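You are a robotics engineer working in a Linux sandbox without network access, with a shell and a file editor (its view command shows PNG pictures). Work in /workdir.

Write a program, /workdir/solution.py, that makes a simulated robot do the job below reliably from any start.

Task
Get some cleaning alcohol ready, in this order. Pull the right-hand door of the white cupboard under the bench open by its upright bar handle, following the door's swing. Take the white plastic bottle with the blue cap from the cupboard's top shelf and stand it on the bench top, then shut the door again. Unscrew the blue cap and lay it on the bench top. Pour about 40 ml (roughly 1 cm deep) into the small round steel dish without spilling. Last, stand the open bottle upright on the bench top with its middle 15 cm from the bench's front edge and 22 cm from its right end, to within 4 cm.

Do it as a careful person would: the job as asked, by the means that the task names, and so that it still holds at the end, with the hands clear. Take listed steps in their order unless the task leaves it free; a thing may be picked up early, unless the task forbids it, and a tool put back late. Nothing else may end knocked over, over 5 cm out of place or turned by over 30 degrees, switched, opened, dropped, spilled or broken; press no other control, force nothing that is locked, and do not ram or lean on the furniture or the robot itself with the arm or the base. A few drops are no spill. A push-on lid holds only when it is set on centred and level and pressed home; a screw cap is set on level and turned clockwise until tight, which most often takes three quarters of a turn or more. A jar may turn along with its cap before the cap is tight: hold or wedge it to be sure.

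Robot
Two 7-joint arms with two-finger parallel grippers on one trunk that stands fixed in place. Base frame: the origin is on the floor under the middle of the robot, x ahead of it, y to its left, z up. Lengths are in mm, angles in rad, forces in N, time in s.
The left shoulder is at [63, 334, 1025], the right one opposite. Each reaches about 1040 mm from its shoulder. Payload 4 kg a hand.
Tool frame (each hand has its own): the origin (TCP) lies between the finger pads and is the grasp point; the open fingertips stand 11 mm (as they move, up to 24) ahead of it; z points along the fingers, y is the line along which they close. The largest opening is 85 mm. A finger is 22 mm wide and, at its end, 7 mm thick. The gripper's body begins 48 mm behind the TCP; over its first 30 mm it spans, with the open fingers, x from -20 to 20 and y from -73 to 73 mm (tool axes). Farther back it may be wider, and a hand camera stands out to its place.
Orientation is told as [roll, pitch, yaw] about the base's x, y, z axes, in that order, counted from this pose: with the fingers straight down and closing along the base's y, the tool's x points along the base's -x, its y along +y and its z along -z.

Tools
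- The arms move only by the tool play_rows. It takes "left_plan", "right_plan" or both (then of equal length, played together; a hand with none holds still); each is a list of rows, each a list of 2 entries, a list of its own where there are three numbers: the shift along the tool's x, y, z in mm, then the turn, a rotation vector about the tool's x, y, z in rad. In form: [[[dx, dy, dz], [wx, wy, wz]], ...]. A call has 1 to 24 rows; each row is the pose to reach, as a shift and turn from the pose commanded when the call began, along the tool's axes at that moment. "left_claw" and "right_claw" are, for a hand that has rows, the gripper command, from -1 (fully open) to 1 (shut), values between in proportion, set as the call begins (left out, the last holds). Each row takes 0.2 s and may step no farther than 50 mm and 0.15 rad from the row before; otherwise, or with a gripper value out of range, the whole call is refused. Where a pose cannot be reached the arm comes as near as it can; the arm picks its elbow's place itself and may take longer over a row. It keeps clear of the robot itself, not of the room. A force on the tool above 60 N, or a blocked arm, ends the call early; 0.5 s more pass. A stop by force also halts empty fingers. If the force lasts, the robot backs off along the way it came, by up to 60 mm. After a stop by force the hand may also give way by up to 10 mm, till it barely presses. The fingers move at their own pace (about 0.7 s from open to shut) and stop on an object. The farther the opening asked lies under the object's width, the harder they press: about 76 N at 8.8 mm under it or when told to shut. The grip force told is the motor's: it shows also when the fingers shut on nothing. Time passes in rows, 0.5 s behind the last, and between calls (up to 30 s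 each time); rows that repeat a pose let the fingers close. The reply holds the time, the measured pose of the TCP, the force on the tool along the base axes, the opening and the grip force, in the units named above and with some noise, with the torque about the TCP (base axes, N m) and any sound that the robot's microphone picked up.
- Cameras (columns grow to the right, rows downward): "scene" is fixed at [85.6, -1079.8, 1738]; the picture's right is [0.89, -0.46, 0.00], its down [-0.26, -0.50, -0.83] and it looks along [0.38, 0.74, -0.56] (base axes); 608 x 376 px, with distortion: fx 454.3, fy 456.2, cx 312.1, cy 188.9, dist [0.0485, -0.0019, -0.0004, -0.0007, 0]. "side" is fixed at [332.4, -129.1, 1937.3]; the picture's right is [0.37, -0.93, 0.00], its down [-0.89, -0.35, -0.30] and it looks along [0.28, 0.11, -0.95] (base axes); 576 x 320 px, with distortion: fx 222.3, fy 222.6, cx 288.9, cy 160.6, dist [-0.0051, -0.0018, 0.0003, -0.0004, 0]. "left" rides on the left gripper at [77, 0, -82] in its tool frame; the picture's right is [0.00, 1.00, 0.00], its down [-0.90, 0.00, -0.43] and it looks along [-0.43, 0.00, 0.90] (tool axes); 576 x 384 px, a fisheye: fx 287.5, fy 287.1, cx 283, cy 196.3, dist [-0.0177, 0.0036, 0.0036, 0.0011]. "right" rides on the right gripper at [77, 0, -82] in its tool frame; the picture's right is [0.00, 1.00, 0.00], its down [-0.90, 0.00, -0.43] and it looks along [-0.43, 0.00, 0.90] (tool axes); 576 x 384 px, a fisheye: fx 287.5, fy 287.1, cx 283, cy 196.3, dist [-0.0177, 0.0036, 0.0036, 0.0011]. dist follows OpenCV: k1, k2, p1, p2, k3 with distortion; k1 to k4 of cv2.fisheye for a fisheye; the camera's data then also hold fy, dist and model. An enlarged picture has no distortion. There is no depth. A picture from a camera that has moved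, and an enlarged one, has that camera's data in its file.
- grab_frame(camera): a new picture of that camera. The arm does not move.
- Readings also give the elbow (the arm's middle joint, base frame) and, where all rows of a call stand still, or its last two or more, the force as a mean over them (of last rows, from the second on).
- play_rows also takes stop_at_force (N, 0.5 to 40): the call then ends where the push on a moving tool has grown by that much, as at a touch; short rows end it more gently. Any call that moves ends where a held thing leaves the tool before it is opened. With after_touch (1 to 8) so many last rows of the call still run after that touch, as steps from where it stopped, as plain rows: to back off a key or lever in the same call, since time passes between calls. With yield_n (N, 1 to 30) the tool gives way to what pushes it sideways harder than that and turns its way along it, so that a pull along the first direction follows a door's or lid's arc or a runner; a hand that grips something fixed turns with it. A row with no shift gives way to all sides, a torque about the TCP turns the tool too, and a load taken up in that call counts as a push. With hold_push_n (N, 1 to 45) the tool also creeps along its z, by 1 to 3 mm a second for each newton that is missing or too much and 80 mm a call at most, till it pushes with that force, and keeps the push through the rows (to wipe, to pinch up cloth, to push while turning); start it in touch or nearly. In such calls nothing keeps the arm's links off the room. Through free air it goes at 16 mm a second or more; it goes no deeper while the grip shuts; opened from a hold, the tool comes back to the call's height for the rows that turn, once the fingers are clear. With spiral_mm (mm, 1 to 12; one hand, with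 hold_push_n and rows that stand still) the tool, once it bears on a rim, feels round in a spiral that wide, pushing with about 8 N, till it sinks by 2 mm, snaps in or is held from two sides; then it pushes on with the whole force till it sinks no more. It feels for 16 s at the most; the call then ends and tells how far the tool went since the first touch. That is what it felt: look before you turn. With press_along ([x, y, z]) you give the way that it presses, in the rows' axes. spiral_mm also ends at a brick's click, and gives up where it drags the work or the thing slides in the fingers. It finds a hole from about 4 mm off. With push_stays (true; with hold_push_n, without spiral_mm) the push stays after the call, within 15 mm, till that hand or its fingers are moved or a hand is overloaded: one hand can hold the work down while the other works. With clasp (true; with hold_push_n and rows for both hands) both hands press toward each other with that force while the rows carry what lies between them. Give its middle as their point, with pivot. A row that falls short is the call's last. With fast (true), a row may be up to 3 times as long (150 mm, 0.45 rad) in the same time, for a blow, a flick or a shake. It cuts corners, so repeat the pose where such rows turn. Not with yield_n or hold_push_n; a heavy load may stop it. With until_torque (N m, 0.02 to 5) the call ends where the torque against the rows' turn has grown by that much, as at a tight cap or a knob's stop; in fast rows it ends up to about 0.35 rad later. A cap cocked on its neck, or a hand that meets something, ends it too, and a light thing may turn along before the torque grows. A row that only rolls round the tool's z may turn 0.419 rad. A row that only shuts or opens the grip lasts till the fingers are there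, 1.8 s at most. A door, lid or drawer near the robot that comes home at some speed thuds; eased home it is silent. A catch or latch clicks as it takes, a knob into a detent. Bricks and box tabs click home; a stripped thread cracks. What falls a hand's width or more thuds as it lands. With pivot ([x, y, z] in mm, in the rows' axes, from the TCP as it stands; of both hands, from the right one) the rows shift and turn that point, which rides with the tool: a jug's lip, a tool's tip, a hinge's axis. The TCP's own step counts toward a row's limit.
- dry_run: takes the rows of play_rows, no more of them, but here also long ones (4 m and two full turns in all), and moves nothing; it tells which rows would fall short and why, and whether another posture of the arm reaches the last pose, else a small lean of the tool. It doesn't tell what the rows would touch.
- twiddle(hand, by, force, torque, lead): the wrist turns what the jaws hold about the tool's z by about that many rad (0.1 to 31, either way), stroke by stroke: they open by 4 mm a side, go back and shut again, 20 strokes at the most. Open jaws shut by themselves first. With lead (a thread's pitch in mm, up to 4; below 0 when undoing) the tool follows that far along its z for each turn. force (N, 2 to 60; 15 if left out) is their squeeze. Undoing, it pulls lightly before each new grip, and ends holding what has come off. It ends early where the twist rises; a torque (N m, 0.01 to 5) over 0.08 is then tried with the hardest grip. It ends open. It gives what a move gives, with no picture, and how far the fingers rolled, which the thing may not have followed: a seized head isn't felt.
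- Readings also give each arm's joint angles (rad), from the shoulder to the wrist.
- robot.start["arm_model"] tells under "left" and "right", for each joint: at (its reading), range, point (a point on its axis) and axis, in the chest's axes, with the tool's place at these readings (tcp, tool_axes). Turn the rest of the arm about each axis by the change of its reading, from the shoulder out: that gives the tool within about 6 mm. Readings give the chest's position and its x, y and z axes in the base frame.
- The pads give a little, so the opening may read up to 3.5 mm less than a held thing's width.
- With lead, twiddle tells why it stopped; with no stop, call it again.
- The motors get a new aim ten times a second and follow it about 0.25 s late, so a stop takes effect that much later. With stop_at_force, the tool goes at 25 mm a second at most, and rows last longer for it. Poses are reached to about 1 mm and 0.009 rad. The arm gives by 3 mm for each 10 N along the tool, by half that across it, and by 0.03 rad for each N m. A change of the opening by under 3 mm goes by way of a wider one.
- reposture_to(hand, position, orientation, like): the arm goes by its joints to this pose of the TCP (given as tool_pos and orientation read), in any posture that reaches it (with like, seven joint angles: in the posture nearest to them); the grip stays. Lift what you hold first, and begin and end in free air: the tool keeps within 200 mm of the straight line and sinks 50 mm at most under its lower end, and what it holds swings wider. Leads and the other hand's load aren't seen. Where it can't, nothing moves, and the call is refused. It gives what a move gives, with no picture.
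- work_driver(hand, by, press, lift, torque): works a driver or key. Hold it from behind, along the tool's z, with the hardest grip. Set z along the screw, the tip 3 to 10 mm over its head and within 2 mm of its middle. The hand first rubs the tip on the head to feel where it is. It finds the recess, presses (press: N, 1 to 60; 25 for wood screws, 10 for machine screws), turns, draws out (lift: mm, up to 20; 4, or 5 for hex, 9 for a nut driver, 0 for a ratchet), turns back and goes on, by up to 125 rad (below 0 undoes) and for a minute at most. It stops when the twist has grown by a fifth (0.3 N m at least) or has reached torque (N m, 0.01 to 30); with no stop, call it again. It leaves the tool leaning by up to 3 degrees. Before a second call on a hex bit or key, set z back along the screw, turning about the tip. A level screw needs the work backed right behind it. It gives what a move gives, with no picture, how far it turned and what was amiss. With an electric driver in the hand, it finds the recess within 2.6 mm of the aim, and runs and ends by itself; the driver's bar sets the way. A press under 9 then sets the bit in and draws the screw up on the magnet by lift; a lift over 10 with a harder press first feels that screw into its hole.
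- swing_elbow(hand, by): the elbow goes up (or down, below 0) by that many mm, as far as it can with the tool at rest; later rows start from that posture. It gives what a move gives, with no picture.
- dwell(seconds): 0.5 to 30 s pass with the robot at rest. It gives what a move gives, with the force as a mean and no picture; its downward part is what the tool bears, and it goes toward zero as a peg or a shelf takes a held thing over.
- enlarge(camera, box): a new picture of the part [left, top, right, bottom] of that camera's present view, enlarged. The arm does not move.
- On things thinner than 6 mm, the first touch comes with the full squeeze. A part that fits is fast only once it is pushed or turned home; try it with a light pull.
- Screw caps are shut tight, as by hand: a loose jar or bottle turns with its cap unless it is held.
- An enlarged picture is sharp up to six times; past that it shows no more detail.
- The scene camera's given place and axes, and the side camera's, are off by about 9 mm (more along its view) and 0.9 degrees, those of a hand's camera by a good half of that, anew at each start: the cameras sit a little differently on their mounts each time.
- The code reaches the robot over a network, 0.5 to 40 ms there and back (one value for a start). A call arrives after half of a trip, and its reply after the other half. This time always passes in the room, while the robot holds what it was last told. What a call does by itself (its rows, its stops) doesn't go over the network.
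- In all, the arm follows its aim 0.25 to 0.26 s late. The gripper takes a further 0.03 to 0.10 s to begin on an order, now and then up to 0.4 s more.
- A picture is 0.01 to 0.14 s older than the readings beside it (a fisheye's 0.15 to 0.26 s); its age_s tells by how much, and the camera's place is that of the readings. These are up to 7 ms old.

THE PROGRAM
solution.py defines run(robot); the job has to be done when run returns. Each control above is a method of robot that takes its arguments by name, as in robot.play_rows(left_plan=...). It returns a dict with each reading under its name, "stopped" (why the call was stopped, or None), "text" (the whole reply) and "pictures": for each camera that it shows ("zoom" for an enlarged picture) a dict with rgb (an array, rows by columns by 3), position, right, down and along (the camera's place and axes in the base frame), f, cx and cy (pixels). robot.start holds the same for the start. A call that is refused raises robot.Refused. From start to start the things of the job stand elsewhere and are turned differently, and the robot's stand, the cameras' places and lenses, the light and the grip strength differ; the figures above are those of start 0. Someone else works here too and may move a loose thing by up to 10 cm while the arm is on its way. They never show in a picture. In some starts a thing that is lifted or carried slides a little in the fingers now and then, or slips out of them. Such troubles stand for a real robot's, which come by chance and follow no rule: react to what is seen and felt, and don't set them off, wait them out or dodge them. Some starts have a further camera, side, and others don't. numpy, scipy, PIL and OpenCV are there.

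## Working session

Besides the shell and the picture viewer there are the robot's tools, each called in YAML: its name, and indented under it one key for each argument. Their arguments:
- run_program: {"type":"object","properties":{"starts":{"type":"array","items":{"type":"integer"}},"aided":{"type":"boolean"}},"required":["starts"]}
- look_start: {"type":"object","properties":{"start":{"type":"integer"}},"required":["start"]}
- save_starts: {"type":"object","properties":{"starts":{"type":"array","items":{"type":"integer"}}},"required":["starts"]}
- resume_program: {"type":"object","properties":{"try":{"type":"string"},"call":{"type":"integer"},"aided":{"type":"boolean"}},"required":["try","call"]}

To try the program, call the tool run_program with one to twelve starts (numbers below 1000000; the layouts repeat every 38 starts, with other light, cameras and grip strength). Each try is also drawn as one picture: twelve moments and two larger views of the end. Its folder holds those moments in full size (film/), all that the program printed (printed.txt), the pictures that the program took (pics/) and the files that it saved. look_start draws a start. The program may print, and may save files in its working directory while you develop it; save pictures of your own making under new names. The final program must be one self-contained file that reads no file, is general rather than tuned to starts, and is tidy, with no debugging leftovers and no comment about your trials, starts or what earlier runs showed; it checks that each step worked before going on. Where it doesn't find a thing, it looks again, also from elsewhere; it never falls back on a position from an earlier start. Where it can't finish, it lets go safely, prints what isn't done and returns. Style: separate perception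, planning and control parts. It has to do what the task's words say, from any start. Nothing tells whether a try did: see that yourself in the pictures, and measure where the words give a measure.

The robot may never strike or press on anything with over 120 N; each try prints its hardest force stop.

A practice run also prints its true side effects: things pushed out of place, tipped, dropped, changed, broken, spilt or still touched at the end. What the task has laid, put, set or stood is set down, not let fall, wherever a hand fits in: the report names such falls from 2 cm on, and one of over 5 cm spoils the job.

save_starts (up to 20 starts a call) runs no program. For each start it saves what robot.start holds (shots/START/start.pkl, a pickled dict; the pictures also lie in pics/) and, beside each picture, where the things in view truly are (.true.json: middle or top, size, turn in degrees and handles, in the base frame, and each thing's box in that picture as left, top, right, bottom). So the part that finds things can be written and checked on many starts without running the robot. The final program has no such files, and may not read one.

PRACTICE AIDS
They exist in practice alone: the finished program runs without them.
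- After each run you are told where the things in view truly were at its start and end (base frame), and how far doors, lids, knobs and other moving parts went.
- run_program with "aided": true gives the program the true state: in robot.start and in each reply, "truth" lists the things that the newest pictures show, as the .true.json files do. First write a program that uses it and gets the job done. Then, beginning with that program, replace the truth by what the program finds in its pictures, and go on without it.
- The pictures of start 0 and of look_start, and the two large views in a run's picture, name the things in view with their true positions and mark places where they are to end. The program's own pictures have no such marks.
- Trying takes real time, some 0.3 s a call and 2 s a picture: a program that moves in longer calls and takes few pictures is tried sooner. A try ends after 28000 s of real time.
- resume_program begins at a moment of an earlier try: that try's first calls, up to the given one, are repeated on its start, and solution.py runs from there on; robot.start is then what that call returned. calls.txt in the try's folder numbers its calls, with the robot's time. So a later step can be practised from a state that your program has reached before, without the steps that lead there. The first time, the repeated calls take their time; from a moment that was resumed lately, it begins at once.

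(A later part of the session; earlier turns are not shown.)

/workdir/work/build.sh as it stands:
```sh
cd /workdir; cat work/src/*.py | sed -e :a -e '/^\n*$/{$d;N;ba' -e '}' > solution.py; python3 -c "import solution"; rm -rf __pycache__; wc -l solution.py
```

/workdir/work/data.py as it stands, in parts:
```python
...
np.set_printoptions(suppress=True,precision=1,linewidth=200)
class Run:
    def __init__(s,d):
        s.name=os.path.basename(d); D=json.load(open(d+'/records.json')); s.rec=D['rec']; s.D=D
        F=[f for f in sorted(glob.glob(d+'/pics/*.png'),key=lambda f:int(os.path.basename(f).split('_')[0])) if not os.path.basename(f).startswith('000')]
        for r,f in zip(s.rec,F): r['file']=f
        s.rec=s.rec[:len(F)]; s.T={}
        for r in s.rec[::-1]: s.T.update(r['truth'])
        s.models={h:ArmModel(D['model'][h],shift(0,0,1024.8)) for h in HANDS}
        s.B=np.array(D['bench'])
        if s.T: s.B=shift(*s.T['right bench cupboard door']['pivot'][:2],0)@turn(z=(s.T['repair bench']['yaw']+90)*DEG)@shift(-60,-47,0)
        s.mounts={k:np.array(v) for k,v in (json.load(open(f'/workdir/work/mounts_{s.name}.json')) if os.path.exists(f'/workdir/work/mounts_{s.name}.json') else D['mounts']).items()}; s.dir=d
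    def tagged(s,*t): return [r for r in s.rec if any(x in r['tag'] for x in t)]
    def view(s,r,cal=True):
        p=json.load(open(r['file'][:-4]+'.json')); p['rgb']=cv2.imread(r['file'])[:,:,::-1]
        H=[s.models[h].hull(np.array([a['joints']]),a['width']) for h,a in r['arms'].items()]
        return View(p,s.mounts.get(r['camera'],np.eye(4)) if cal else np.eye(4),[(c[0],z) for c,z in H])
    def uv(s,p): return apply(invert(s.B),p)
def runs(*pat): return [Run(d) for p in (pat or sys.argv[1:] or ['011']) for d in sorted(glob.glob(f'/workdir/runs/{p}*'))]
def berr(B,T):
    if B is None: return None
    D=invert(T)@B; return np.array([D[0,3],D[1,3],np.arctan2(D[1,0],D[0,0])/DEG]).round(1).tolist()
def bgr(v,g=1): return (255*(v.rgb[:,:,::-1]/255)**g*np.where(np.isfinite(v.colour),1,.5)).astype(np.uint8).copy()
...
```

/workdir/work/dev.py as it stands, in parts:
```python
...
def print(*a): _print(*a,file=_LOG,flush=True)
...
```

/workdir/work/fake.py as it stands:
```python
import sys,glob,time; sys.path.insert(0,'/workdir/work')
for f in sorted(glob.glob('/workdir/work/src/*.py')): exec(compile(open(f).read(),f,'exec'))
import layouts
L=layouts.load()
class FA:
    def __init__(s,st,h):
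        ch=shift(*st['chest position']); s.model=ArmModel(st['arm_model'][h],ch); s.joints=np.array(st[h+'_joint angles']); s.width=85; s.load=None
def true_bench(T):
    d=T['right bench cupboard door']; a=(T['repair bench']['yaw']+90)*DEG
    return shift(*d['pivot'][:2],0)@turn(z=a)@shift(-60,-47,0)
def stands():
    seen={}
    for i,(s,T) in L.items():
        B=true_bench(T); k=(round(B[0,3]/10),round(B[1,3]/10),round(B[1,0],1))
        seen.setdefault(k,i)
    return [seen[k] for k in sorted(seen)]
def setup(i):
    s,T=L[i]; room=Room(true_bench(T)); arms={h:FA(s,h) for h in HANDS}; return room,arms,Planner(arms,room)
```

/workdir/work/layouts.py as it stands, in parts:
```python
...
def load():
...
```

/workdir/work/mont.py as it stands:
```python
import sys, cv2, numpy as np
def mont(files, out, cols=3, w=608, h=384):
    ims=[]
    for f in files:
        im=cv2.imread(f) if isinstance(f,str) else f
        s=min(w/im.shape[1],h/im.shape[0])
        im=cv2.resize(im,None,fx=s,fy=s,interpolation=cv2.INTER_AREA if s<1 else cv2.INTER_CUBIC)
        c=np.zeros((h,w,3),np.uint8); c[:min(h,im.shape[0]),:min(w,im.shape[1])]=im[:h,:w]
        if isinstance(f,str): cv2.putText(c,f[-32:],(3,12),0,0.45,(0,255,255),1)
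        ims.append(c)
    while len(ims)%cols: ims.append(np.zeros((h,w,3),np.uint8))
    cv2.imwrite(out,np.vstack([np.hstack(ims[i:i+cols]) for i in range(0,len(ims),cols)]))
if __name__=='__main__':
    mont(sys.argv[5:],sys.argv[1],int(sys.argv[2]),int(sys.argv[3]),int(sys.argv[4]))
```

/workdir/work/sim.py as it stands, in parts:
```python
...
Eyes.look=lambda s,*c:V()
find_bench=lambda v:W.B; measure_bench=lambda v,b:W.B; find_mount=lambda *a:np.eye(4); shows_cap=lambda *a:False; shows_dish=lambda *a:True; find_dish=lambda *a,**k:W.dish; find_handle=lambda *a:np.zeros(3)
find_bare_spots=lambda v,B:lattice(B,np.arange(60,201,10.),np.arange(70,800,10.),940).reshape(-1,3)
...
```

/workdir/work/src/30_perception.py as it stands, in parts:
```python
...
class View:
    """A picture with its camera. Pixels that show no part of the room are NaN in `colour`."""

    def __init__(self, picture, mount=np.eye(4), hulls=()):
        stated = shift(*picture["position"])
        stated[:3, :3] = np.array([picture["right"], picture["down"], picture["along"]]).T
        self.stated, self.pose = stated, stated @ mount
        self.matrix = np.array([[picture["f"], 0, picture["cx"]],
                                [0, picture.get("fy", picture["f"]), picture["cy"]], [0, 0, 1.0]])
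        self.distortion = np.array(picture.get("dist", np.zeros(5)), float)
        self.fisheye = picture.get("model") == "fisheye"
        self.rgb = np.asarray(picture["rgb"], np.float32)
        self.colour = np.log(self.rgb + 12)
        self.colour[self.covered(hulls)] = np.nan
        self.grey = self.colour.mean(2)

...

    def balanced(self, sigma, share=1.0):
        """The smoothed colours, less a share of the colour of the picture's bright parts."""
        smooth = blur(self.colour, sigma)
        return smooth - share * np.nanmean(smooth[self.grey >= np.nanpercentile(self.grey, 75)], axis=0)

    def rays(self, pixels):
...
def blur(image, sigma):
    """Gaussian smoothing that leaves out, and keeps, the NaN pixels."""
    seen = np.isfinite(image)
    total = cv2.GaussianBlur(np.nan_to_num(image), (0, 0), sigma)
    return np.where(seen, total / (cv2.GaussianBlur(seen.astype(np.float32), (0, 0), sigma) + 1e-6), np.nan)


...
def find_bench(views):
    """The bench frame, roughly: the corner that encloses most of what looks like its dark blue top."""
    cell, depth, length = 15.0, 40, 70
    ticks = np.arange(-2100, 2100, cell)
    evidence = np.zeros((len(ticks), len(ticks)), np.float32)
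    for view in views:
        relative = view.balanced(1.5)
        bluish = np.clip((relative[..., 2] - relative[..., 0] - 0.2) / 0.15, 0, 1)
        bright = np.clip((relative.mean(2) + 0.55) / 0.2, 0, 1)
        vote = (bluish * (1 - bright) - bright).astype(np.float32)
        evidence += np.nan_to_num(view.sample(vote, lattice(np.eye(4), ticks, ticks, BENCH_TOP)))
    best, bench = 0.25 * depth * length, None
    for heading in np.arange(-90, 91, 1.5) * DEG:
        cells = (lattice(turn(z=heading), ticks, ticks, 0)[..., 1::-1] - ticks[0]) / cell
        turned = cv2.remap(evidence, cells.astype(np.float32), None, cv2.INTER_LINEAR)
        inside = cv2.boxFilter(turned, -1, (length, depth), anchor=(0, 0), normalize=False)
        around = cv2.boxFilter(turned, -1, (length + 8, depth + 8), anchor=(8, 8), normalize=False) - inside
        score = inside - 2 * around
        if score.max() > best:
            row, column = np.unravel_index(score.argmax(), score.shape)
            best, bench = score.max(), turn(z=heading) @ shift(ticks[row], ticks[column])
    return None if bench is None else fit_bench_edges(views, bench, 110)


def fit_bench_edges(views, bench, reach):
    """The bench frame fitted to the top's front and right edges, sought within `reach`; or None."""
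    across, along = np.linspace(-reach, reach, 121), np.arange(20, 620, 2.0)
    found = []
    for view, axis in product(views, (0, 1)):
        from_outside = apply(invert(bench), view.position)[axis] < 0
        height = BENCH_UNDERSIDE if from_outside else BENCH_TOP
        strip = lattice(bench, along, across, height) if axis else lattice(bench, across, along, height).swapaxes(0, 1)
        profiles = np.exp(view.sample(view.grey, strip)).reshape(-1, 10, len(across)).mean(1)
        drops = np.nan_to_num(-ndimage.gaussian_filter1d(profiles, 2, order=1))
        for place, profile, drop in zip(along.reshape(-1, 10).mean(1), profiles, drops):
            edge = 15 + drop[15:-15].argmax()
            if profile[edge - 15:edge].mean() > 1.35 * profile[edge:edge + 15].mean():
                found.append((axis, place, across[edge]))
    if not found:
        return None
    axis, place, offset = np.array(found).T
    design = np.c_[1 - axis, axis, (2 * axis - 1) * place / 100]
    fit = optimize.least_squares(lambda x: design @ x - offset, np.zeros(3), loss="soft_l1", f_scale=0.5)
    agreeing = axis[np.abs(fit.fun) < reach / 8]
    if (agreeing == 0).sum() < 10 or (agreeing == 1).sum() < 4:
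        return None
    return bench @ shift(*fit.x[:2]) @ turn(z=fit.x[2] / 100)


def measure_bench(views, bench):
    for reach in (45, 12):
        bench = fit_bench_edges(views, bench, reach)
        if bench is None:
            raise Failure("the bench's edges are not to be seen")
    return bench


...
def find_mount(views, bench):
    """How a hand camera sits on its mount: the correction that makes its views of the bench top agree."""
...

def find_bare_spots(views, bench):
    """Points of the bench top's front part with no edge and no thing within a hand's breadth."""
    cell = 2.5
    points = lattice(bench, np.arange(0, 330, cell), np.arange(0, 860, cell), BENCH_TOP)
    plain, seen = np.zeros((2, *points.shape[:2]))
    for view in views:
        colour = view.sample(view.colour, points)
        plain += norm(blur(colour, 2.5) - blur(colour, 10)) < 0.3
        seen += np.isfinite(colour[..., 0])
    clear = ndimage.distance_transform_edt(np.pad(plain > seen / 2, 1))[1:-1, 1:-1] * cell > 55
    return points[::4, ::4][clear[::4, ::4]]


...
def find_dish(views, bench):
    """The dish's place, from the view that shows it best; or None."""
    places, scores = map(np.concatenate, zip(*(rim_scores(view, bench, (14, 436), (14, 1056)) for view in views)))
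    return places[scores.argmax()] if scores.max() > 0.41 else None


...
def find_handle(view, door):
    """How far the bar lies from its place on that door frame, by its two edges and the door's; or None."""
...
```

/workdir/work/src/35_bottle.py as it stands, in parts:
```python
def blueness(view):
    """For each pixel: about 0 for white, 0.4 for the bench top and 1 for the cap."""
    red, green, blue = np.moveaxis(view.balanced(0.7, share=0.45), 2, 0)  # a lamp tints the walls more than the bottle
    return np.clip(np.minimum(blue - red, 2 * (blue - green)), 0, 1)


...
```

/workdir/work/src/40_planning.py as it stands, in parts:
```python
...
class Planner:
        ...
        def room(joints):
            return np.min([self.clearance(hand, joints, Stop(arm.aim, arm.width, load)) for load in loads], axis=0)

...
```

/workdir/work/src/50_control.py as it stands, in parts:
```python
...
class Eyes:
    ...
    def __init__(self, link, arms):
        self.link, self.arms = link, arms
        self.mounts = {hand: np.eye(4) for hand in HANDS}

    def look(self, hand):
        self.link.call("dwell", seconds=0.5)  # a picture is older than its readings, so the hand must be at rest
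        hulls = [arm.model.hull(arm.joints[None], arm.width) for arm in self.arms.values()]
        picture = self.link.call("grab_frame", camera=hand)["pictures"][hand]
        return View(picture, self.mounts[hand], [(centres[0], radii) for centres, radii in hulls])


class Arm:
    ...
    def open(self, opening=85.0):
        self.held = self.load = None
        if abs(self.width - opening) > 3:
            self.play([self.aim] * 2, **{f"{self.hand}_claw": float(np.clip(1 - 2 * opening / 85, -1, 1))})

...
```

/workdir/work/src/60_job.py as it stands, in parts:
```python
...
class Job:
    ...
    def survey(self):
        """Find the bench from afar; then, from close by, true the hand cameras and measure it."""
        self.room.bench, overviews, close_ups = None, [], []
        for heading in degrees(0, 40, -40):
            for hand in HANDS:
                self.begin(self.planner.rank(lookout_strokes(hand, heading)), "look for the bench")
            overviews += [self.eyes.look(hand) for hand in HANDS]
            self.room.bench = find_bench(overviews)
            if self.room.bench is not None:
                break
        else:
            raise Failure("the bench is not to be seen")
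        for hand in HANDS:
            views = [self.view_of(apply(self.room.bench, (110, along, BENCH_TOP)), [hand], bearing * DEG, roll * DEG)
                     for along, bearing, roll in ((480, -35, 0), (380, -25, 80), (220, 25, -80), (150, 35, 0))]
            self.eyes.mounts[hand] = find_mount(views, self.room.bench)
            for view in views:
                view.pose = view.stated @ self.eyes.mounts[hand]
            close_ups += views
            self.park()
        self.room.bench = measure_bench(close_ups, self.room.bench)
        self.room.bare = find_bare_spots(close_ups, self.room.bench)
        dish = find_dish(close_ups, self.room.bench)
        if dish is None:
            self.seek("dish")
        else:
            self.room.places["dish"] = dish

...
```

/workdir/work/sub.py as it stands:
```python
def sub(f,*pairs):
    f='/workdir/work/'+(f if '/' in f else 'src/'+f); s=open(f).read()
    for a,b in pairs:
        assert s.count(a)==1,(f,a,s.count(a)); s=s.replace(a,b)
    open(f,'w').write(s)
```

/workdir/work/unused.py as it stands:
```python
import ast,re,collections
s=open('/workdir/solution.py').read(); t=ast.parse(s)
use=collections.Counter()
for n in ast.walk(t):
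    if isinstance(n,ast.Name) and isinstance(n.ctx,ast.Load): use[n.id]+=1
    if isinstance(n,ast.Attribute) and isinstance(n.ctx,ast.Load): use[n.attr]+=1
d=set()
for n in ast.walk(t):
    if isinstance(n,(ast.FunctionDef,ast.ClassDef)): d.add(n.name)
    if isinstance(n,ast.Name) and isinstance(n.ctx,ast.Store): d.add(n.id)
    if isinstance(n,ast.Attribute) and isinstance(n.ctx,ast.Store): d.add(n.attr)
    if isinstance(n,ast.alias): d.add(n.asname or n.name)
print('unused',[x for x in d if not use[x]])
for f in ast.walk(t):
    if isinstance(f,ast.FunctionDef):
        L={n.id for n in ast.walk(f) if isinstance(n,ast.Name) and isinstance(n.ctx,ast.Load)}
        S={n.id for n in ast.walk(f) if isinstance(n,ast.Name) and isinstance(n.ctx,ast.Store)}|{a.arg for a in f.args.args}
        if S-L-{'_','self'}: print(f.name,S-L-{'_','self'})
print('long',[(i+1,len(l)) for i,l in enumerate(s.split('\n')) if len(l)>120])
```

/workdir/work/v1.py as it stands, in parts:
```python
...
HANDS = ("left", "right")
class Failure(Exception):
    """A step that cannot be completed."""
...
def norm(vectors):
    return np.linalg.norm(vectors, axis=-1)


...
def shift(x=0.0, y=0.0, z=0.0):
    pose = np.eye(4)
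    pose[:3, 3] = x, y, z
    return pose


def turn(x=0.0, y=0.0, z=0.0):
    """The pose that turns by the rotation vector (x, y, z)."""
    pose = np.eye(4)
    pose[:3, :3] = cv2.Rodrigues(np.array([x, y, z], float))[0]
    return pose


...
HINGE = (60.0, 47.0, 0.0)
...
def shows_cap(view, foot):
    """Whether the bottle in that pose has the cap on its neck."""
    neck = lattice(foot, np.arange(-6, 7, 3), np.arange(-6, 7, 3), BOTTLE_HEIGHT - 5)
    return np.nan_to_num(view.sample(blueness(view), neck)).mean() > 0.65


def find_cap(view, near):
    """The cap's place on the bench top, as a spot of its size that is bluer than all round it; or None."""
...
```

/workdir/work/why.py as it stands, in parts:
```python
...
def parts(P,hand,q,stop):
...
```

```bash
cd /workdir; cat > /tmp/e.py <<'E'
exec(open('/workdir/work/sub.py').read())
sub('30_perception.py',('''    def __init__(self, picture, mount=np.eye(4), hulls=()):''','''    def __init__(self, picture, mount, white, hulls):'''),
('''        self.rgb = np.asarray(picture["rgb"], np.float32)
''','''        self.rgb, self.white = np.asarray(picture["rgb"], np.float32), np.float32(white)
'''),
('''    def balanced(self, sigma, share=1.0):
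        """The smoothed colours, less a share of the colour of the picture's bright parts."""
        smooth = blur(self.colour, sigma)
        return smooth - share * np.nanmean(smooth[self.grey >= np.nanpercentile(self.grey, 75)], axis=0)
''','''    def brightest(self, share):
        """The mean colour of that brightest share of the picture."""
        return self.colour[self.grey >= np.nanquantile(self.grey, 1 - share)].mean(0)
'''),
('relative = view.balanced(1.5)','relative = blur(view.colour, 1.5) - view.brightest(0.25)'),
('''def find_bare_spots(views, bench):''','''def find_white(views):
    """The colour that a camera gives to white things, from the pale floor beside the bench."""
    return np.median([view.brightest(0.1) for view in views], axis=0)


def find_bare_spots(views, bench):'''))
sub('35_bottle.py',('np.moveaxis(view.balanced(0.7, share=0.45), 2, 0)  # a lamp tints the walls more than the bottle','np.moveaxis(blur(view.colour, 0.7) - view.white, 2, 0)'))
sub('50_control.py',('''        self.mounts = {hand: np.eye(4) for hand in HANDS}
''','''        self.mounts = {hand: np.eye(4) for hand in HANDS}
        self.whites = {hand: np.zeros(3) for hand in HANDS}
'''),('View(picture, self.mounts[hand], [','View(picture, self.mounts[hand], self.whites[hand], ['))
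sub('60_job.py',('''            self.eyes.mounts[hand] = find_mount(views, self.room.bench)
''','''            self.eyes.mounts[hand], self.eyes.whites[hand] = find_mount(views, self.room.bench), find_white(views)
'''))
sub('./data.py',('''    def view(s,r,cal=True):
        p=json.load(open(r['file'][:-4]+'.json')); p['rgb']=cv2.imread(r['file'])[:,:,::-1]
''','''    def white(s,h):
        W=s.__dict__.setdefault('W',{})
        if h not in W: W[h]=np.zeros(3); W[h]=find_white([s.view(r) for r in s.tagged('survey') if r['camera']==h][1:5]) if h in HANDS else W[h]
        return W[h]
    def view(s,r,cal=True):
        p=json.load(open(r['file'][:-4]+'.json')); p['rgb']=spoil(cv2.imread(r['file'])[:,:,::-1])
'''),("if cal else np.eye(4),[","if cal else np.eye(4),s.white(r['camera']),["),
('class Run:','''def spoil(im):
    c,g,b,n=(float(os.environ.get(k,d)) for k,d in (('CAST',0),('GAIN',1),('BLUR',0),('NOISE',0)))
    im=im*np.exp([-c/2,0,c/2])*g
    if b: im=cv2.GaussianBlur(im,(0,0),b)
    return np.clip(im+np.random.default_rng(0).normal(0,n,im.shape),0,255)
class Run:'''))
E
python3 /tmp/e.py; S="012_start87 012_start79 012_start77 011_start45 011_start42 012_start107"
(CAST=0.45 timeout 280 python3 work/t_bottle.py $S > /tmp/c1.txt 2>&1 & CAST=-0.45 timeout 280 python3 work/t_bottle.py $S > /tmp/c2.txt 2>&1; wait; timeout 280 python3 work/t_bottle.py $S > /tmp/c3.txt 2>&1 & GAIN=0.6 BLUR=1 NOISE=4 timeout 280 python3 work/t_bottle.py $S > /tmp/c4.txt 2>&1; wait); for i in 1 2 3 4; do echo == $i; grep -v '   held' /tmp/c$i.txt | cut -c1-120 | head -14; done
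```

```text
== 1
012_start87 held 25 0.46 5.2 stand 10 0.5 1.7 neg [0.21 0.22]
012_start79 held 14 0.43 2.0 stand 10 0.46 2.3 neg [0.21 0.2 ]
012_start77 held 15 0.42 4.3 stand 10 0.49 2.2 neg [0.2  0.21]
011_start45 held 14 0.41 2.1 stand 7 0.39 1.1 neg [0.24 0.26]
011_start42 held 7 0.46 1.7 stand 6 0.57 2.6 neg [0.24 0.4 ]
012_start107 held 32 0.46 2.4 stand 14 0.52 2.0 neg [0.2  0.29]
== 2
012_start87 held 25 0.44 5.6 stand 10 0.5 1.6 neg [0.21 0.23]
012_start79 held 14 0.43 2.3 stand 10 0.46 2.4 neg [0.21 0.25]
012_start77 held 15 0.41 2.8 stand 10 0.48 2.4 neg [0.2  0.21]
   stand 300 ['stand_bottle', 'see_bottle'] False 0.37 0.3
011_start45 held 14 0.42 2.1 stand 7 0.37 2.3 neg [0.25 0.26]
011_start42 held 7 0.44 1.7 stand 6 0.56 2.3 neg [0.31 0.43]
012_start107 held 32 0.48 2.4 stand 14 0.55 2.3 neg [0.22 0.31]
== 3
012_start87 held 25 0.45 5.6 stand 10 0.51 1.6 neg [0.22 0.22]
012_start79 held 14 0.43 2.1 stand 10 0.46 2.3 neg [0.2  0.21]
012_start77 held 15 0.42 4.9 stand 10 0.49 2.3 neg [0.2  0.22]
011_start45 held 14 0.42 2.1 stand 7 0.4 1.1 neg [0.23 0.26]
011_start42 held 7 0.45 1.7 stand 6 0.57 2.5 neg [0.28 0.42]
012_start107 held 32 0.48 2.4 stand 14 0.51 2.1 neg [0.21 0.29]
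== 4
012_start87 held 25 0.42 5.6 stand 10 0.43 2.1 neg [0.19 0.21]
   stand 330 ['EXTRA', 'view_of'] False 0.36 0.7
012_start79 held 14 0.37 2.2 stand 10 0.36 2.2 neg [0.2  0.18]
012_start77 held 15 0.39 3.3 stand 10 0.44 2.3 neg [0.19 0.2 ]
   stand 300 ['stand_bottle', 'see_bottle'] False 0.35 0.3
011_start45 held 14 0.38 2.1 stand 7 0.35 1.4 neg [0.22 0.23]
011_start42 held 7 0.43 1.7 stand 6 0.52 2.6 neg [0.21 0.29]
012_start107 held 32 0.42 2.4 stand 14 0.46 2.0 neg [0.17 0.28]
```

```bash
cd /workdir; cat > work/t_rest.py <<'E'
exec(open('/workdir/work/data.py').read())
bad=[]; BE=[]; HN=[0,0]; CE=[]; DE=[]; NB=[]
for R in runs():
    sv=[r for r in R.tagged('survey') if r['camera'] in HANDS]
    try:
        ov=[R.view(r,False) for r in sv[:2]]; B=find_bench(ov)
        if B is None: raise Failure('no bench')
        cu=[]
        for h in HANDS:
            vs=[R.view(r,False) for r in sv[2:] if r['camera']==h]; m=find_mount(vs,B)
            for v in vs: v.pose=v.stated@m
            cu+=vs
        B=measure_bench(cu,B); BE.append(norm(np.array(berr(B,R.B)[:2]))); NB.append(len(find_bare_spots(cu,B)))
        d=find_dish(cu,B); DE.append(99 if d is None else norm((d-R.T['steel dish']['centre'])[:2]))
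    except Failure as f: bad.append((R.name,str(f)))
    for r in R.rec:
        if r['tag'][-1]=='carry_handle':
            o=find_handle(R.view(r),np.array(R.D['bench'])@shift(*HINGE)@turn(z=r['door'])); HN[0]+=1
            if o is None: HN[1]+=1
            elif norm(o)>7: bad.append((R.name,r['call'],'handle',norm(o).round(1)))
        if r['tag'][-1]=='lay_cap' and 'lid' in r['truth']:
            c=np.r_[r['truth']['lid']['centre'][:2],940]; p=find_cap(R.view(r),c); CE.append(99 if p is None else norm(p-c))
        if r['tag'][-2:]==['unscrew_cap','watch_load']:
            a=r['arms'][r['camera']]
            if shows_cap(R.view(r),np.array(a['pose'])@np.array(a['load'])): bad.append((R.name,'cap shown'))
print('bench',np.array(BE),'bare',min(NB),'dish',np.array(DE),'cap',np.array(CE),'handle none',HN,bad)
E
S="012_start87 012_start79 012_start77 012_start100 012_start42 012_start107 012_start40 012_start91"
(CAST=0.45 timeout 280 python3 work/t_rest.py $S > /tmp/c1.txt 2>&1 & CAST=-0.45 timeout 280 python3 work/t_rest.py $S > /tmp/c2.txt 2>&1; wait; GAIN=1.5 timeout 280 python3 work/t_rest.py $S > /tmp/c3.txt 2>&1 & GAIN=0.6 BLUR=1 NOISE=4 timeout 280 python3 work/t_rest.py $S > /tmp/c4.txt 2>&1; wait); for i in 1 2 3 4; do echo == $i; tail -3 /tmp/c$i.txt | cut -c1-500; done
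```

```text
== 1
bench [2.5 1.5 0.6 3.6 1.1 2.  2.5] bare 952 dish [0.9 1.4 0.7 0.5 1.5 0.8 0.9] cap [0.  0.  2.  0.  0.  2.8 0.  2. ] handle none [64, 0] [('012_start100', 'no bench')]
== 2
bench [2.4 1.6 0.6 3.7 1.2 2.3 2.5] bare 943 dish [0.9 1.4 0.7 0.5 1.5 0.6 0.9] cap [2.  0.  2.8 0.  2.  2.8 6.3 2. ] handle none [64, 0] [('012_start100', 'no bench')]
== 3
bench [2.5 2.4 0.4 2.1 3.6 1.5 2.6 2.5] bare 820 dish [0.8 1.9 2.1 0.8 0.5 1.2 0.4 0.9] cap [ 2.  99.   2.   2.8  2.   7.2  6.3  2. ] handle none [64, 0] []
== 4
bench [2.8 1.3 1.7 1.6 2.6 1.3 2.5 2.6] bare 1012 dish [0.7 1.6 0.9 1.6 1.4 1.3 0.5 1.2] cap [0.  0.  2.  0.  0.  2.8 0.  2. ] handle none [64, 0] []
```

```bash
cd /workdir; cat > /tmp/a.py <<'E'
exec(open('/workdir/work/data.py').read())
src=open('/workdir/work/src/30_perception.py').read()
src=src.replace("    return None if bench is None else fit_bench_edges(views, bench, 110)","    INFO.append(round(float(best)/2800,2)); INFO.append(berr(bench,R.B))\n    return None if bench is None else fit_bench_edges(views, bench, 110)")
src=src.replace("    if (agreeing == 0).sum() < 10","    INFO.append((int((agreeing==0).sum()),int((agreeing==1).sum())))\n    if (agreeing == 0).sum() < 10")
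exec(src)
for R in runs('012'):
    sv=[r for r in R.tagged('survey')]; INFO=[]; ov=[R.view(r,False) for r in sv[:2]]
    B=find_bench(ov); print(R.name,len(sv),INFO,berr(B,R.B))
    if R.name.endswith('100'): mont([bgr(v) for v in ov],'/tmp/m.png',2,576,384)
E
python3 /tmp/a.py
```

```text
012_start100 12 [1.76, [5.0, -105.0, 0.0], (50, 2)] None
012_start107 10 [1.48, [-13.8, -16.4, 3.0], (45, 60)] [0.5, 6.0, -0.2]
012_start40 10 [1.82, [-5.0, 11.0, 0.0], (46, 60)] [-5.7, 6.3, 0.5]
012_start42 10 [2.37, [-5.0, -15.0, 0.0], (60, 57)] [0.8, 2.1, 0.1]
012_start46 10 [1.86, [10.0, 1.0, 0.0], (41, 55)] [1.6, 0.5, -0.2]
012_start77 10 [2.15, [-10.0, -80.0, 0.0], (56, 56)] [0.3, -7.3, -0.3]
012_start79 10 [2.18, [0.0, -19.0, 0.0], (60, 55)] [1.8, 3.6, 0.2]
012_start83 10 [2.16, [-5.0, -35.0, 0.0], (59, 56)] [3.1, 4.3, -0.0]
012_start85 10 [2.35, [-5.0, -30.0, 0.0], (58, 58)] [4.0, -2.5, 0.5]
012_start87 10 [2.07, [0.0, -84.0, 0.0], (56, 38)] [2.7, -4.3, 0.4]
012_start89 10 [2.1, [-10.0, -50.0, 0.0], (58, 58)] [-2.1, 7.7, 0.0]
012_start91 10 [1.97, [5.0, 0.0, 0.0], (60, 53)] [7.6, -6.0, 0.4]
```

View /tmp/m.png

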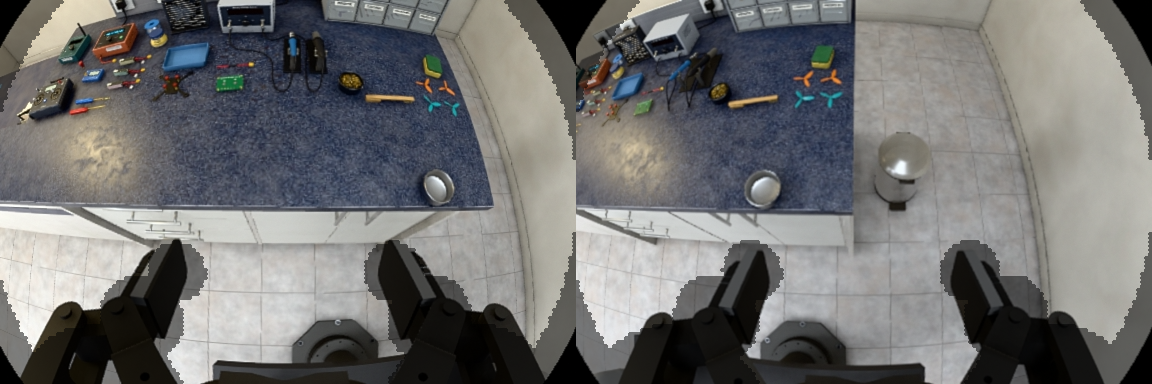

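```bash
cd /workdir; cat > /tmp/e.py <<'E'
exec(open('/workdir/work/sub.py').read())
sub('30_perception.py',('''        inside = cv2.boxFilter(turned, -1, (length, depth), anchor=(0, 0), normalize=False)
        around = cv2.boxFilter(turned, -1, (length + 8, depth + 8), anchor=(8, 8), normalize=False) - inside
        score = inside - 2 * around
''','''        score = cv2.filter2D(turned, -1, corner, anchor=(border, border))
'''),
('''    cell, depth, length = 15.0, 40, 70
''','''    cell, depth, length, border = 15.0, 32, 62, 8
    corner = np.ones((depth, length), np.float32)
    for weight in (4, -2):  # the strips just inside and just outside its edges count most
        corner = np.pad(corner, (border, 0), constant_values=weight)
'''),
('best, bench = 0.25 * depth * length, None','best, bench = 0.4 * corner.sum(), None'))
E
python3 /tmp/e.py; cat > /tmp/a.py <<'E'
exec(open('/workdir/work/data.py').read())
_f=fit_bench_edges
def fit_bench_edges(v,b,r): C[0]=b; return _f(v,b,r)
o=[]
for R in runs('012'):
    C=[None]; B=find_bench([R.view(r,False) for r in R.tagged('survey')[:2]]); o.append((norm(np.array(berr(C[0],R.B)[:2])),99 if B is None else norm(np.array(berr(B,R.B)[:2]))))
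print(np.array(o).T)
R=runs('012_start87')[0]; H={r['camera']:~np.isfinite(R.view(r).grey) for r in R.tagged('survey')[:2]}; o=[]
for d in sorted(glob.glob('/workdir/runs/014*')):
    vs=[]
    for h in HANDS:
        f=sorted(glob.glob(d+f'/pics/*_{h}.png'))[1]; p=json.load(open(f[:-4]+'.json')); p['rgb']=spoil(cv2.imread(f)[:,:,::-1]); v=View(p,np.eye(4),0,()); v.colour[H[h]]=v.grey[H[h]]=np.nan; vs.append(v)
    C=[None]; B=find_bench(vs); o.append(999 if B is None else norm(np.array(berr(C[0],B)[:2])))
print(np.array(o))
E
python3 /tmp/a.py > /tmp/c1.txt & GAIN=0.6 CAST=-0.4 BLUR=1 NOISE=4 python3 /tmp/a.py; wait; cat /tmp/c1.txt
```

```text
[[25.  12.  14.9 15.8 10.  11.2 11.  11.2 15.8  6.  14.1 27.3]
 [ 6.2  5.4  9.   2.5  2.1 15.   5.1  5.3  2.9  7.4 12.   8.2]]
[13.7 12.4  6.3 10.3 18.7  8.2 10.2  5.8 11.7 12.5 22.   9.6]
[[15.8  5.5 14.9 15.8 10.  11.2 11.  11.2 15.8  6.  14.1 27.3]
 [ 6.2  5.3  9.2  1.9  1.7 14.8  3.8  5.4  3.2  8.   8.5  9.5]]
[14.3 11.4  5.9  9.9 18.4  8.6 10.8  6.3 11.  14.1 22.7  9.8]
```

```bash
cd /workdir; bash work/build.sh; python3 work/unused.py; timeout 300 python3 work/sim.py 1 11 | cut -c1-200; cp solution.py work/v2.py
```

```text
1732 solution.py
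unused ['run', '_']
long []
Traceback (most recent call last):
  File "/workdir/work/sim.py", line 72, in <module>
    try: step(); break
         ~~~~^^
  File "/workdir/work/src/60_job.py", line 96, in survey
    self.eyes.mounts[hand], self.eyes.whites[hand] = find_mount(views, self.room.bench), find_white(views)
                                                                                         ~~~~~~~~~~^^^^^^^
  File "/workdir/work/src/30_perception.py", line 191, in find_white
    return np.median([view.brightest(0.1) for view in views], axis=0)
                      ^^^^^^^^^^^^^^
AttributeError: 'V' object has no attribute 'brightest'
```

run_program:
  starts: [135,136,137,139,140,141,142,143,144,146,147,148]

```text
start 135: the program ran to its end; ended at 911 s after 343 calls; force stops 0; side effects: none; picture: runs/015_start135/film.png
truly, at the start (base frame, mm): right bench cupboard door middle [669.0, -124.0, 529.0], turned to 0.0 degrees (shut 0.0, open 108.0); repair bench top [870.0, 410.0, 940.0], turned -90.0 degrees; steel dish middle [654.0, 200.0, 956.0], turned 111.0 degrees
truly, at the end (base frame, mm): right bench cupboard door middle [669.0, -124.0, 529.0], turned to -0.0 degrees (shut 0.0, open 108.0); alcohol bottle middle [754.0, -98.0, 1014.0], turned -49.0 degrees; repair bench top [870.0, 410.0, 940.0], turned -90.0 degrees; steel dish middle [654.0, 200.0, 956.0], turned 111.0 degrees
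truly, parts that move: right bench cupboard door turns from 0 (shut) to 108 (open) degrees: 0 at the start, 0 to 95 on the way, -0 at the end; top bench drawer unit drawer slides from 0 (shut) to 475 (open) mm: 0 at the start, 0 to 0 on the way, 0 at the end; left bench cupboard door turns from 0 (shut) to 108 (open) degrees: 0 at the start, 0 to 0 on the way, 0 at the end; second bench drawer unit drawer slides from 0 (shut) to 475 (open) mm: 0 at the start, 0 to 0 on the way, 0 at the end
Trying again: stopped (left hand): the arm was blocked (hand on something outside); the commanded pose is now the measured one.
Done; about 41 ml were poured.

start 136: the program ran to its end; ended at 848 s after 325 calls; force stops 0; side effects: none; picture: runs/015_start136/film.png
truly, at the start (base frame, mm): right bench cupboard door middle [669.0, -125.0, 529.0], turned to 0.0 degrees (shut 0.0, open 108.0); repair bench top [870.0, 410.0, 940.0], turned -90.0 degrees; steel dish middle [671.0, 10.0, 956.0], turned 49.0 degrees
truly, at the end (base frame, mm): right bench cupboard door middle [669.0, -125.0, 529.0], turned to -0.0 degrees (shut 0.0, open 108.0); alcohol bottle middle [752.0, -101.0, 1014.0], turned -177.0 degrees; repair bench top [870.0, 410.0, 940.0], turned -90.0 degrees; steel dish middle [671.0, 10.0, 956.0], turned 49.0 degrees
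truly, parts that move: right bench cupboard door turns from 0 (shut) to 108 (open) degrees: 0 at the start, 0 to 95.3 on the way, -0 at the end; left bench cupboard door turns from 0 (shut) to 108 (open) degrees: 0 at the start, 0 to 0 on the way, 0 at the end; top bench drawer unit drawer slides from 0 (shut) to 475 (open) mm: 0 at the start, 0 to 0 on the way, 0 at the end
Done; about 39 ml were poured.

start 137: the program ran to its end; ended at 1028 s after 349 calls; force stops 0; side effects: none; picture: runs/015_start137/film.png
truly, at the start (base frame, mm): right bench cupboard door middle [569.0, -224.0, 529.0], turned to 0.0 degrees (shut 0.0, open 108.0); repair bench top [770.0, 310.0, 940.0], turned -90.0 degrees; steel dish middle [669.0, 14.0, 956.0], turned 60.0 degrees
truly, at the end (base frame, mm): right bench cupboard door middle [569.0, -224.0, 529.0], turned to -0.0 degrees (shut 0.0, open 108.0); alcohol bottle middle [651.0, -201.0, 1014.0], turned -99.0 degrees; repair bench top [770.0, 310.0, 940.0], turned -90.0 degrees; steel dish middle [669.0, 14.0, 956.0], turned 60.0 degrees
truly, parts that move: right bench cupboard door turns from 0 (shut) to 108 (open) degrees: 0 at the start, 0 to 94.8 on the way, -0 at the end; left bench cupboard door turns from 0 (shut) to 108 (open) degrees: 0 at the start, 0 to 0 on the way, 0 at the end; temperature dial turns from 0 (shut) to 160 (open) degrees: 80 at the start, 80 to 80 on the way, 80 at the end
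Done; about 41 ml were poured.

start 139: the program ran to its end; ended at 953 s after 359 calls; force stops 0; side effects: none; picture: runs/015_start139/film.png
truly, at the start (base frame, mm): right bench cupboard door middle [719.0, -174.0, 529.0], turned to 0.0 degrees (shut 0.0, open 108.0); repair bench top [920.0, 360.0, 940.0], turned -90.0 degrees; steel dish middle [834.0, -64.0, 956.0], turned 165.0 degrees
truly, at the end (base frame, mm): right bench cupboard door middle [719.0, -174.0, 529.0], turned to 0.0 degrees (shut 0.0, open 108.0); alcohol bottle middle [801.0, -149.0, 1014.0], turned -91.0 degrees; repair bench top [920.0, 360.0, 940.0], turned -90.0 degrees; steel dish middle [834.0, -64.0, 956.0], turned 165.0 degrees
truly, parts that move: right bench cupboard door turns from 0 (shut) to 108 (open) degrees: 0 at the start, 0 to 95.1 on the way, 0 at the end; left bench cupboard door turns from 0 (shut) to 108 (open) degrees: 0 at the start, 0 to 0 on the way, 0 at the end; top bench drawer unit drawer slides from 0 (shut) to 475 (open) mm: 0 at the start, 0 to 0 on the way, 0 at the end
Trying again: the bottle has slipped out of the hand.
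Done; about 40 ml were poured.

start 140: the program ran to its end; ended at 954 s after 350 calls; force stops 0; side effects: none; picture: runs/015_start140/film.png
truly, at the start (base frame, mm): right bench cupboard door middle [669.0, -224.0, 529.0], turned to 0.0 degrees (shut 0.0, open 108.0); repair bench top [870.0, 310.0, 940.0], turned -90.0 degrees; steel dish middle [755.0, 211.0, 956.0], turned 99.0 degrees
truly, at the end (base frame, mm): right bench cupboard door middle [669.0, -224.0, 529.0], turned to -0.0 degrees (shut 0.0, open 108.0); alcohol bottle middle [750.0, -199.0, 1014.0], turned -58.0 degrees; repair bench top [870.0, 310.0, 940.0], turned -90.0 degrees; steel dish middle [755.0, 211.0, 956.0], turned 99.0 degrees
truly, parts that move: right bench cupboard door turns from 0 (shut) to 108 (open) degrees: 0 at the start, 0 to 95 on the way, -0 at the end; left bench cupboard door turns from 0 (shut) to 108 (open) degrees: 0 at the start, 0 to 0 on the way, 0 at the end; temperature dial turns from 0 (shut) to 160 (open) degrees: 80 at the start, 80 to 80 on the way, 80 at the end
Done; about 39 ml were poured.

start 141: the program ran to its end; ended at 846 s after 332 calls; force stops 0; side effects: none; picture: runs/015_start141/film.png
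truly, at the start (base frame, mm): right bench cupboard door middle [569.0, -124.0, 529.0], turned to 0.0 degrees (shut 0.0, open 108.0); repair bench top [770.0, 410.0, 940.0], turned -90.0 degrees; steel dish middle [706.0, 273.0, 956.0], turned 87.0 degrees
truly, at the end (base frame, mm): right bench cupboard door middle [569.0, -124.0, 529.0], turned to -0.0 degrees (shut 0.0, open 108.0); alcohol bottle middle [654.0, -102.0, 1014.0], turned -15.0 degrees; repair bench top [770.0, 410.0, 940.0], turned -90.0 degrees; steel dish middle [706.0, 273.0, 956.0], turned 87.0 degrees
truly, parts that move: right bench cupboard door turns from 0 (shut) to 108 (open) degrees: 0 at the start, 0 to 95.9 on the way, -0 at the end; left bench cupboard door turns from 0 (shut) to 108 (open) degrees: 0 at the start, 0 to 0 on the way, 0 at the end
Done; about 39 ml were poured.

start 142: the program ran to its end; ended at 941 s after 333 calls; force stops 0; side effects: none; picture: runs/015_start142/film.png
truly, at the start (base frame, mm): right bench cupboard door middle [619.0, -174.0, 529.0], turned to 0.0 degrees (shut 0.0, open 108.0); repair bench top [820.0, 360.0, 940.0], turned -90.0 degrees; steel dish middle [653.0, 152.0, 956.0], turned 102.0 degrees
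truly, at the end (base frame, mm): right bench cupboard door middle [619.0, -174.0, 529.0], turned to 0.0 degrees (shut 0.0, open 108.0); alcohol bottle middle [704.0, -147.0, 1014.0], turned -107.0 degrees; repair bench top [820.0, 360.0, 940.0], turned -90.0 degrees; steel dish middle [653.0, 152.0, 956.0], turned 102.0 degrees
truly, parts that move: right bench cupboard door turns from 0 (shut) to 108 (open) degrees: 0 at the start, 0 to 95.1 on the way, 0 at the end; top bench drawer unit drawer slides from 0 (shut) to 475 (open) mm: 0 at the start, 0 to 0 on the way, 0 at the end; second bench drawer unit drawer slides from 0 (shut) to 475 (open) mm: 0 at the start, 0 to 0 on the way, 0 at the end; left bench cupboard door turns from 0 (shut) to 108 (open) degrees: 0 at the start, 0 to 0 on the way, 0 at the end
Done; about 39 ml were poured.

start 143: the program ran to its end; ended at 989 s after 327 calls; force stops 0; side effects: none; picture: runs/015_start143/film.png
truly, at the start (base frame, mm): right bench cupboard door middle [669.0, -225.0, 529.0], turned to 0.0 degrees (shut 0.0, open 108.0); repair bench top [870.0, 310.0, 940.0], turned -90.0 degrees; steel dish middle [795.0, -70.0, 956.0], turned -59.0 degrees
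truly, at the end (base frame, mm): right bench cupboard door middle [669.0, -225.0, 529.0], turned to 0.0 degrees (shut 0.0, open 108.0); alcohol bottle middle [750.0, -201.0, 1014.0], turned 9.0 degrees; repair bench top [870.0, 310.0, 940.0], turned -90.0 degrees; steel dish middle [795.0, -70.0, 956.0], turned -59.0 degrees
truly, parts that move: right bench cupboard door turns from 0 (shut) to 108 (open) degrees: 0 at the start, 0 to 95 on the way, 0 at the end; left bench cupboard door turns from 0 (shut) to 108 (open) degrees: 0 at the start, 0 to 0 on the way, 0 at the end
Done; about 39 ml were poured.

start 144: the program ran to its end; ended at 961 s after 357 calls; force stops 0; side effects: none; picture: runs/015_start144/film.png
truly, at the start (base frame, mm): right bench cupboard door middle [669.0, -225.0, 529.0], turned to 0.0 degrees (shut 0.0, open 108.0); repair bench top [870.0, 310.0, 940.0], turned -90.0 degrees; steel dish middle [724.0, 125.0, 956.0], turned -51.0 degrees
truly, at the end (base frame, mm): right bench cupboard door middle [669.0, -225.0, 529.0], turned to -0.0 degrees (shut 0.0, open 108.0); alcohol bottle middle [753.0, -198.0, 1014.0], turned -121.0 degrees; repair bench top [870.0, 310.0, 940.0], turned -90.0 degrees; steel dish middle [724.0, 125.0, 956.0], turned -51.0 degrees
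truly, parts that move: right bench cupboard door turns from 0 (shut) to 108 (open) degrees: 0 at the start, 0 to 95.2 on the way, -0 at the end; top bench drawer unit drawer slides from 0 (shut) to 475 (open) mm: 0 at the start, 0 to 0 on the way, 0 at the end; left bench cupboard door turns from 0 (shut) to 108 (open) degrees: 0 at the start, 0 to 0 on the way, 0 at the end
Done; about 39 ml were poured.

start 146: the program ran to its end; ended at 1129 s after 467 calls; force stops 0; side effects: none; picture: runs/015_start146/film.png
truly, at the start (base frame, mm): right bench cupboard door middle [569.0, -124.0, 529.0], turned to 0.0 degrees (shut 0.0, open 108.0); repair bench top [770.0, 410.0, 940.0], turned -90.0 degrees; steel dish middle [706.0, 76.0, 956.0], turned -40.0 degrees
truly, at the end (base frame, mm): right bench cupboard door middle [569.0, -124.0, 529.0], turned to 0.0 degrees (shut 0.0, open 108.0); alcohol bottle middle [654.0, -102.0, 1014.0], turned -21.0 degrees; repair bench top [770.0, 410.0, 940.0], turned -90.0 degrees; steel dish middle [706.0, 76.0, 956.0], turned -40.0 degrees
truly, parts that move: right bench cupboard door turns from 0 (shut) to 108 (open) degrees: 0 at the start, 0 to 95.4 on the way, 0 at the end; left bench cupboard door turns from 0 (shut) to 108 (open) degrees: 0 at the start, 0 to 0 on the way, 0 at the end
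Trying again: the bottle has slipped out of the hand.
Trying again: the bottle has slipped out of the hand.
Trying again: the bottle has slipped out of the hand.
Done; about 38 ml were poured.

start 147: the program ran to its end; ended at 825 s after 329 calls; force stops 0; side effects: none; picture: runs/015_start147/film.png
truly, at the start (base frame, mm): right bench cupboard door middle [569.0, -125.0, 529.0], turned to 0.0 degrees (shut 0.0, open 108.0); repair bench top [770.0, 410.0, 940.0], turned -90.0 degrees; steel dish middle [615.0, 322.0, 956.0], turned 143.0 degrees
truly, at the end (base frame, mm): right bench cupboard door middle [569.0, -125.0, 529.0], turned to 0.0 degrees (shut 0.0, open 108.0); alcohol bottle middle [654.0, -101.0, 1014.0], turned -2.0 degrees; repair bench top [770.0, 410.0, 940.0], turned -90.0 degrees; steel dish middle [615.0, 322.0, 956.0], turned 143.0 degrees
truly, parts that move: right bench cupboard door turns from 0 (shut) to 108 (open) degrees: 0 at the start, 0 to 95 on the way, 0 at the end; left bench cupboard door turns from 0 (shut) to 108 (open) degrees: 0 at the start, 0 to 0 on the way, 0 at the end; top bench drawer unit drawer slides from 0 (shut) to 475 (open) mm: 0 at the start, 0 to 0 on the way, 0 at the end
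Done; about 38 ml were poured.

start 148: the program ran to its end; ended at 906 s after 349 calls; force stops 0; side effects: none; picture: runs/015_start148/film.png
truly, at the start (base frame, mm): right bench cupboard door middle [719.0, -175.0, 529.0], turned to 0.0 degrees (shut 0.0, open 108.0); repair bench top [920.0, 360.0, 940.0], turned -90.0 degrees; steel dish middle [691.0, 116.0, 956.0], turned -83.0 degrees
truly, at the end (base frame, mm): right bench cupboard door middle [719.0, -175.0, 529.0], turned to 0.0 degrees (shut 0.0, open 108.0); alcohol bottle middle [804.0, -148.0, 1014.0], turned -28.0 degrees; repair bench top [920.0, 360.0, 940.0], turned -90.0 degrees; steel dish middle [691.0, 116.0, 956.0], turned -83.0 degrees
truly, parts that move: right bench cupboard door turns from 0 (shut) to 108 (open) degrees: 0 at the start, 0 to 95.3 on the way, 0 at the end; left bench cupboard door turns from 0 (shut) to 108 (open) degrees: 0 at the start, 0 to 0 on the way, 0 at the end; top bench drawer unit drawer slides from 0 (shut) to 475 (open) mm: 0 at the start, 0 to 0 on the way, 0 at the end
Trying again: the cap has slipped out of the hand.
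Done; about 38 ml were poured.
```

```bash
cd /workdir; sed -i 's/shows_cap=lambda \*a:False;/shows_cap=lambda *a:False; find_white=lambda *a:0;/' work/sim.py; awk '{s=substr($4,1,1); if (s=="g") printf "[g%s@%d] ",$1,$2; else if (s!="d") printf "%s",s}' runs/015_start135/calls.txt | cut -c1-900
```

```text
rrrrrrrr[g10@22] [g12@23] rr[g16@28] rr[g20@33] rrrrr[g27@47] rr[g31@52] rrrrrr[g39@69] r[g42@73] rrrr[g48@84] rr[g52@90] rrrrrprr[g62@115] rrrrrrrp[g72@135] pppppp[g81@151] rrrrrrrprrrrrp[g97@182] ppppppp[g107@203] rrprrrrrrrrrrrp[g124@242] r[g127@245] p[g130@248] ppp[g135@253] pp[g139@259] rrrrrrrrp[g150@284] ppppp[g157@294] rrrrrrrrp[g168@317] ppppppp[g178@337] rrrrprrrp[g189@358] pppppppp[g201@378] rrrrrrprr[g212@398] rrrrrr[g220@414] p[g223@418] p[g226@422] ppp[g231@428] ppp[g236@437] rrrrp[g243@450] pptp[g250@495] ppppppp[g259@515] rp[g263@522] pp[g267@528] p[g271@566] p[g275@581] p[g279@596] p[g283@611] p[g287@626] p[g291@642] p[g295@657] p[g299@672] p[g303@687] p[g307@702] p[g312@748] p[g317@793] ppp[g325@877] pp[g329@884] ppppp[g336@894] rrrrrrr
```

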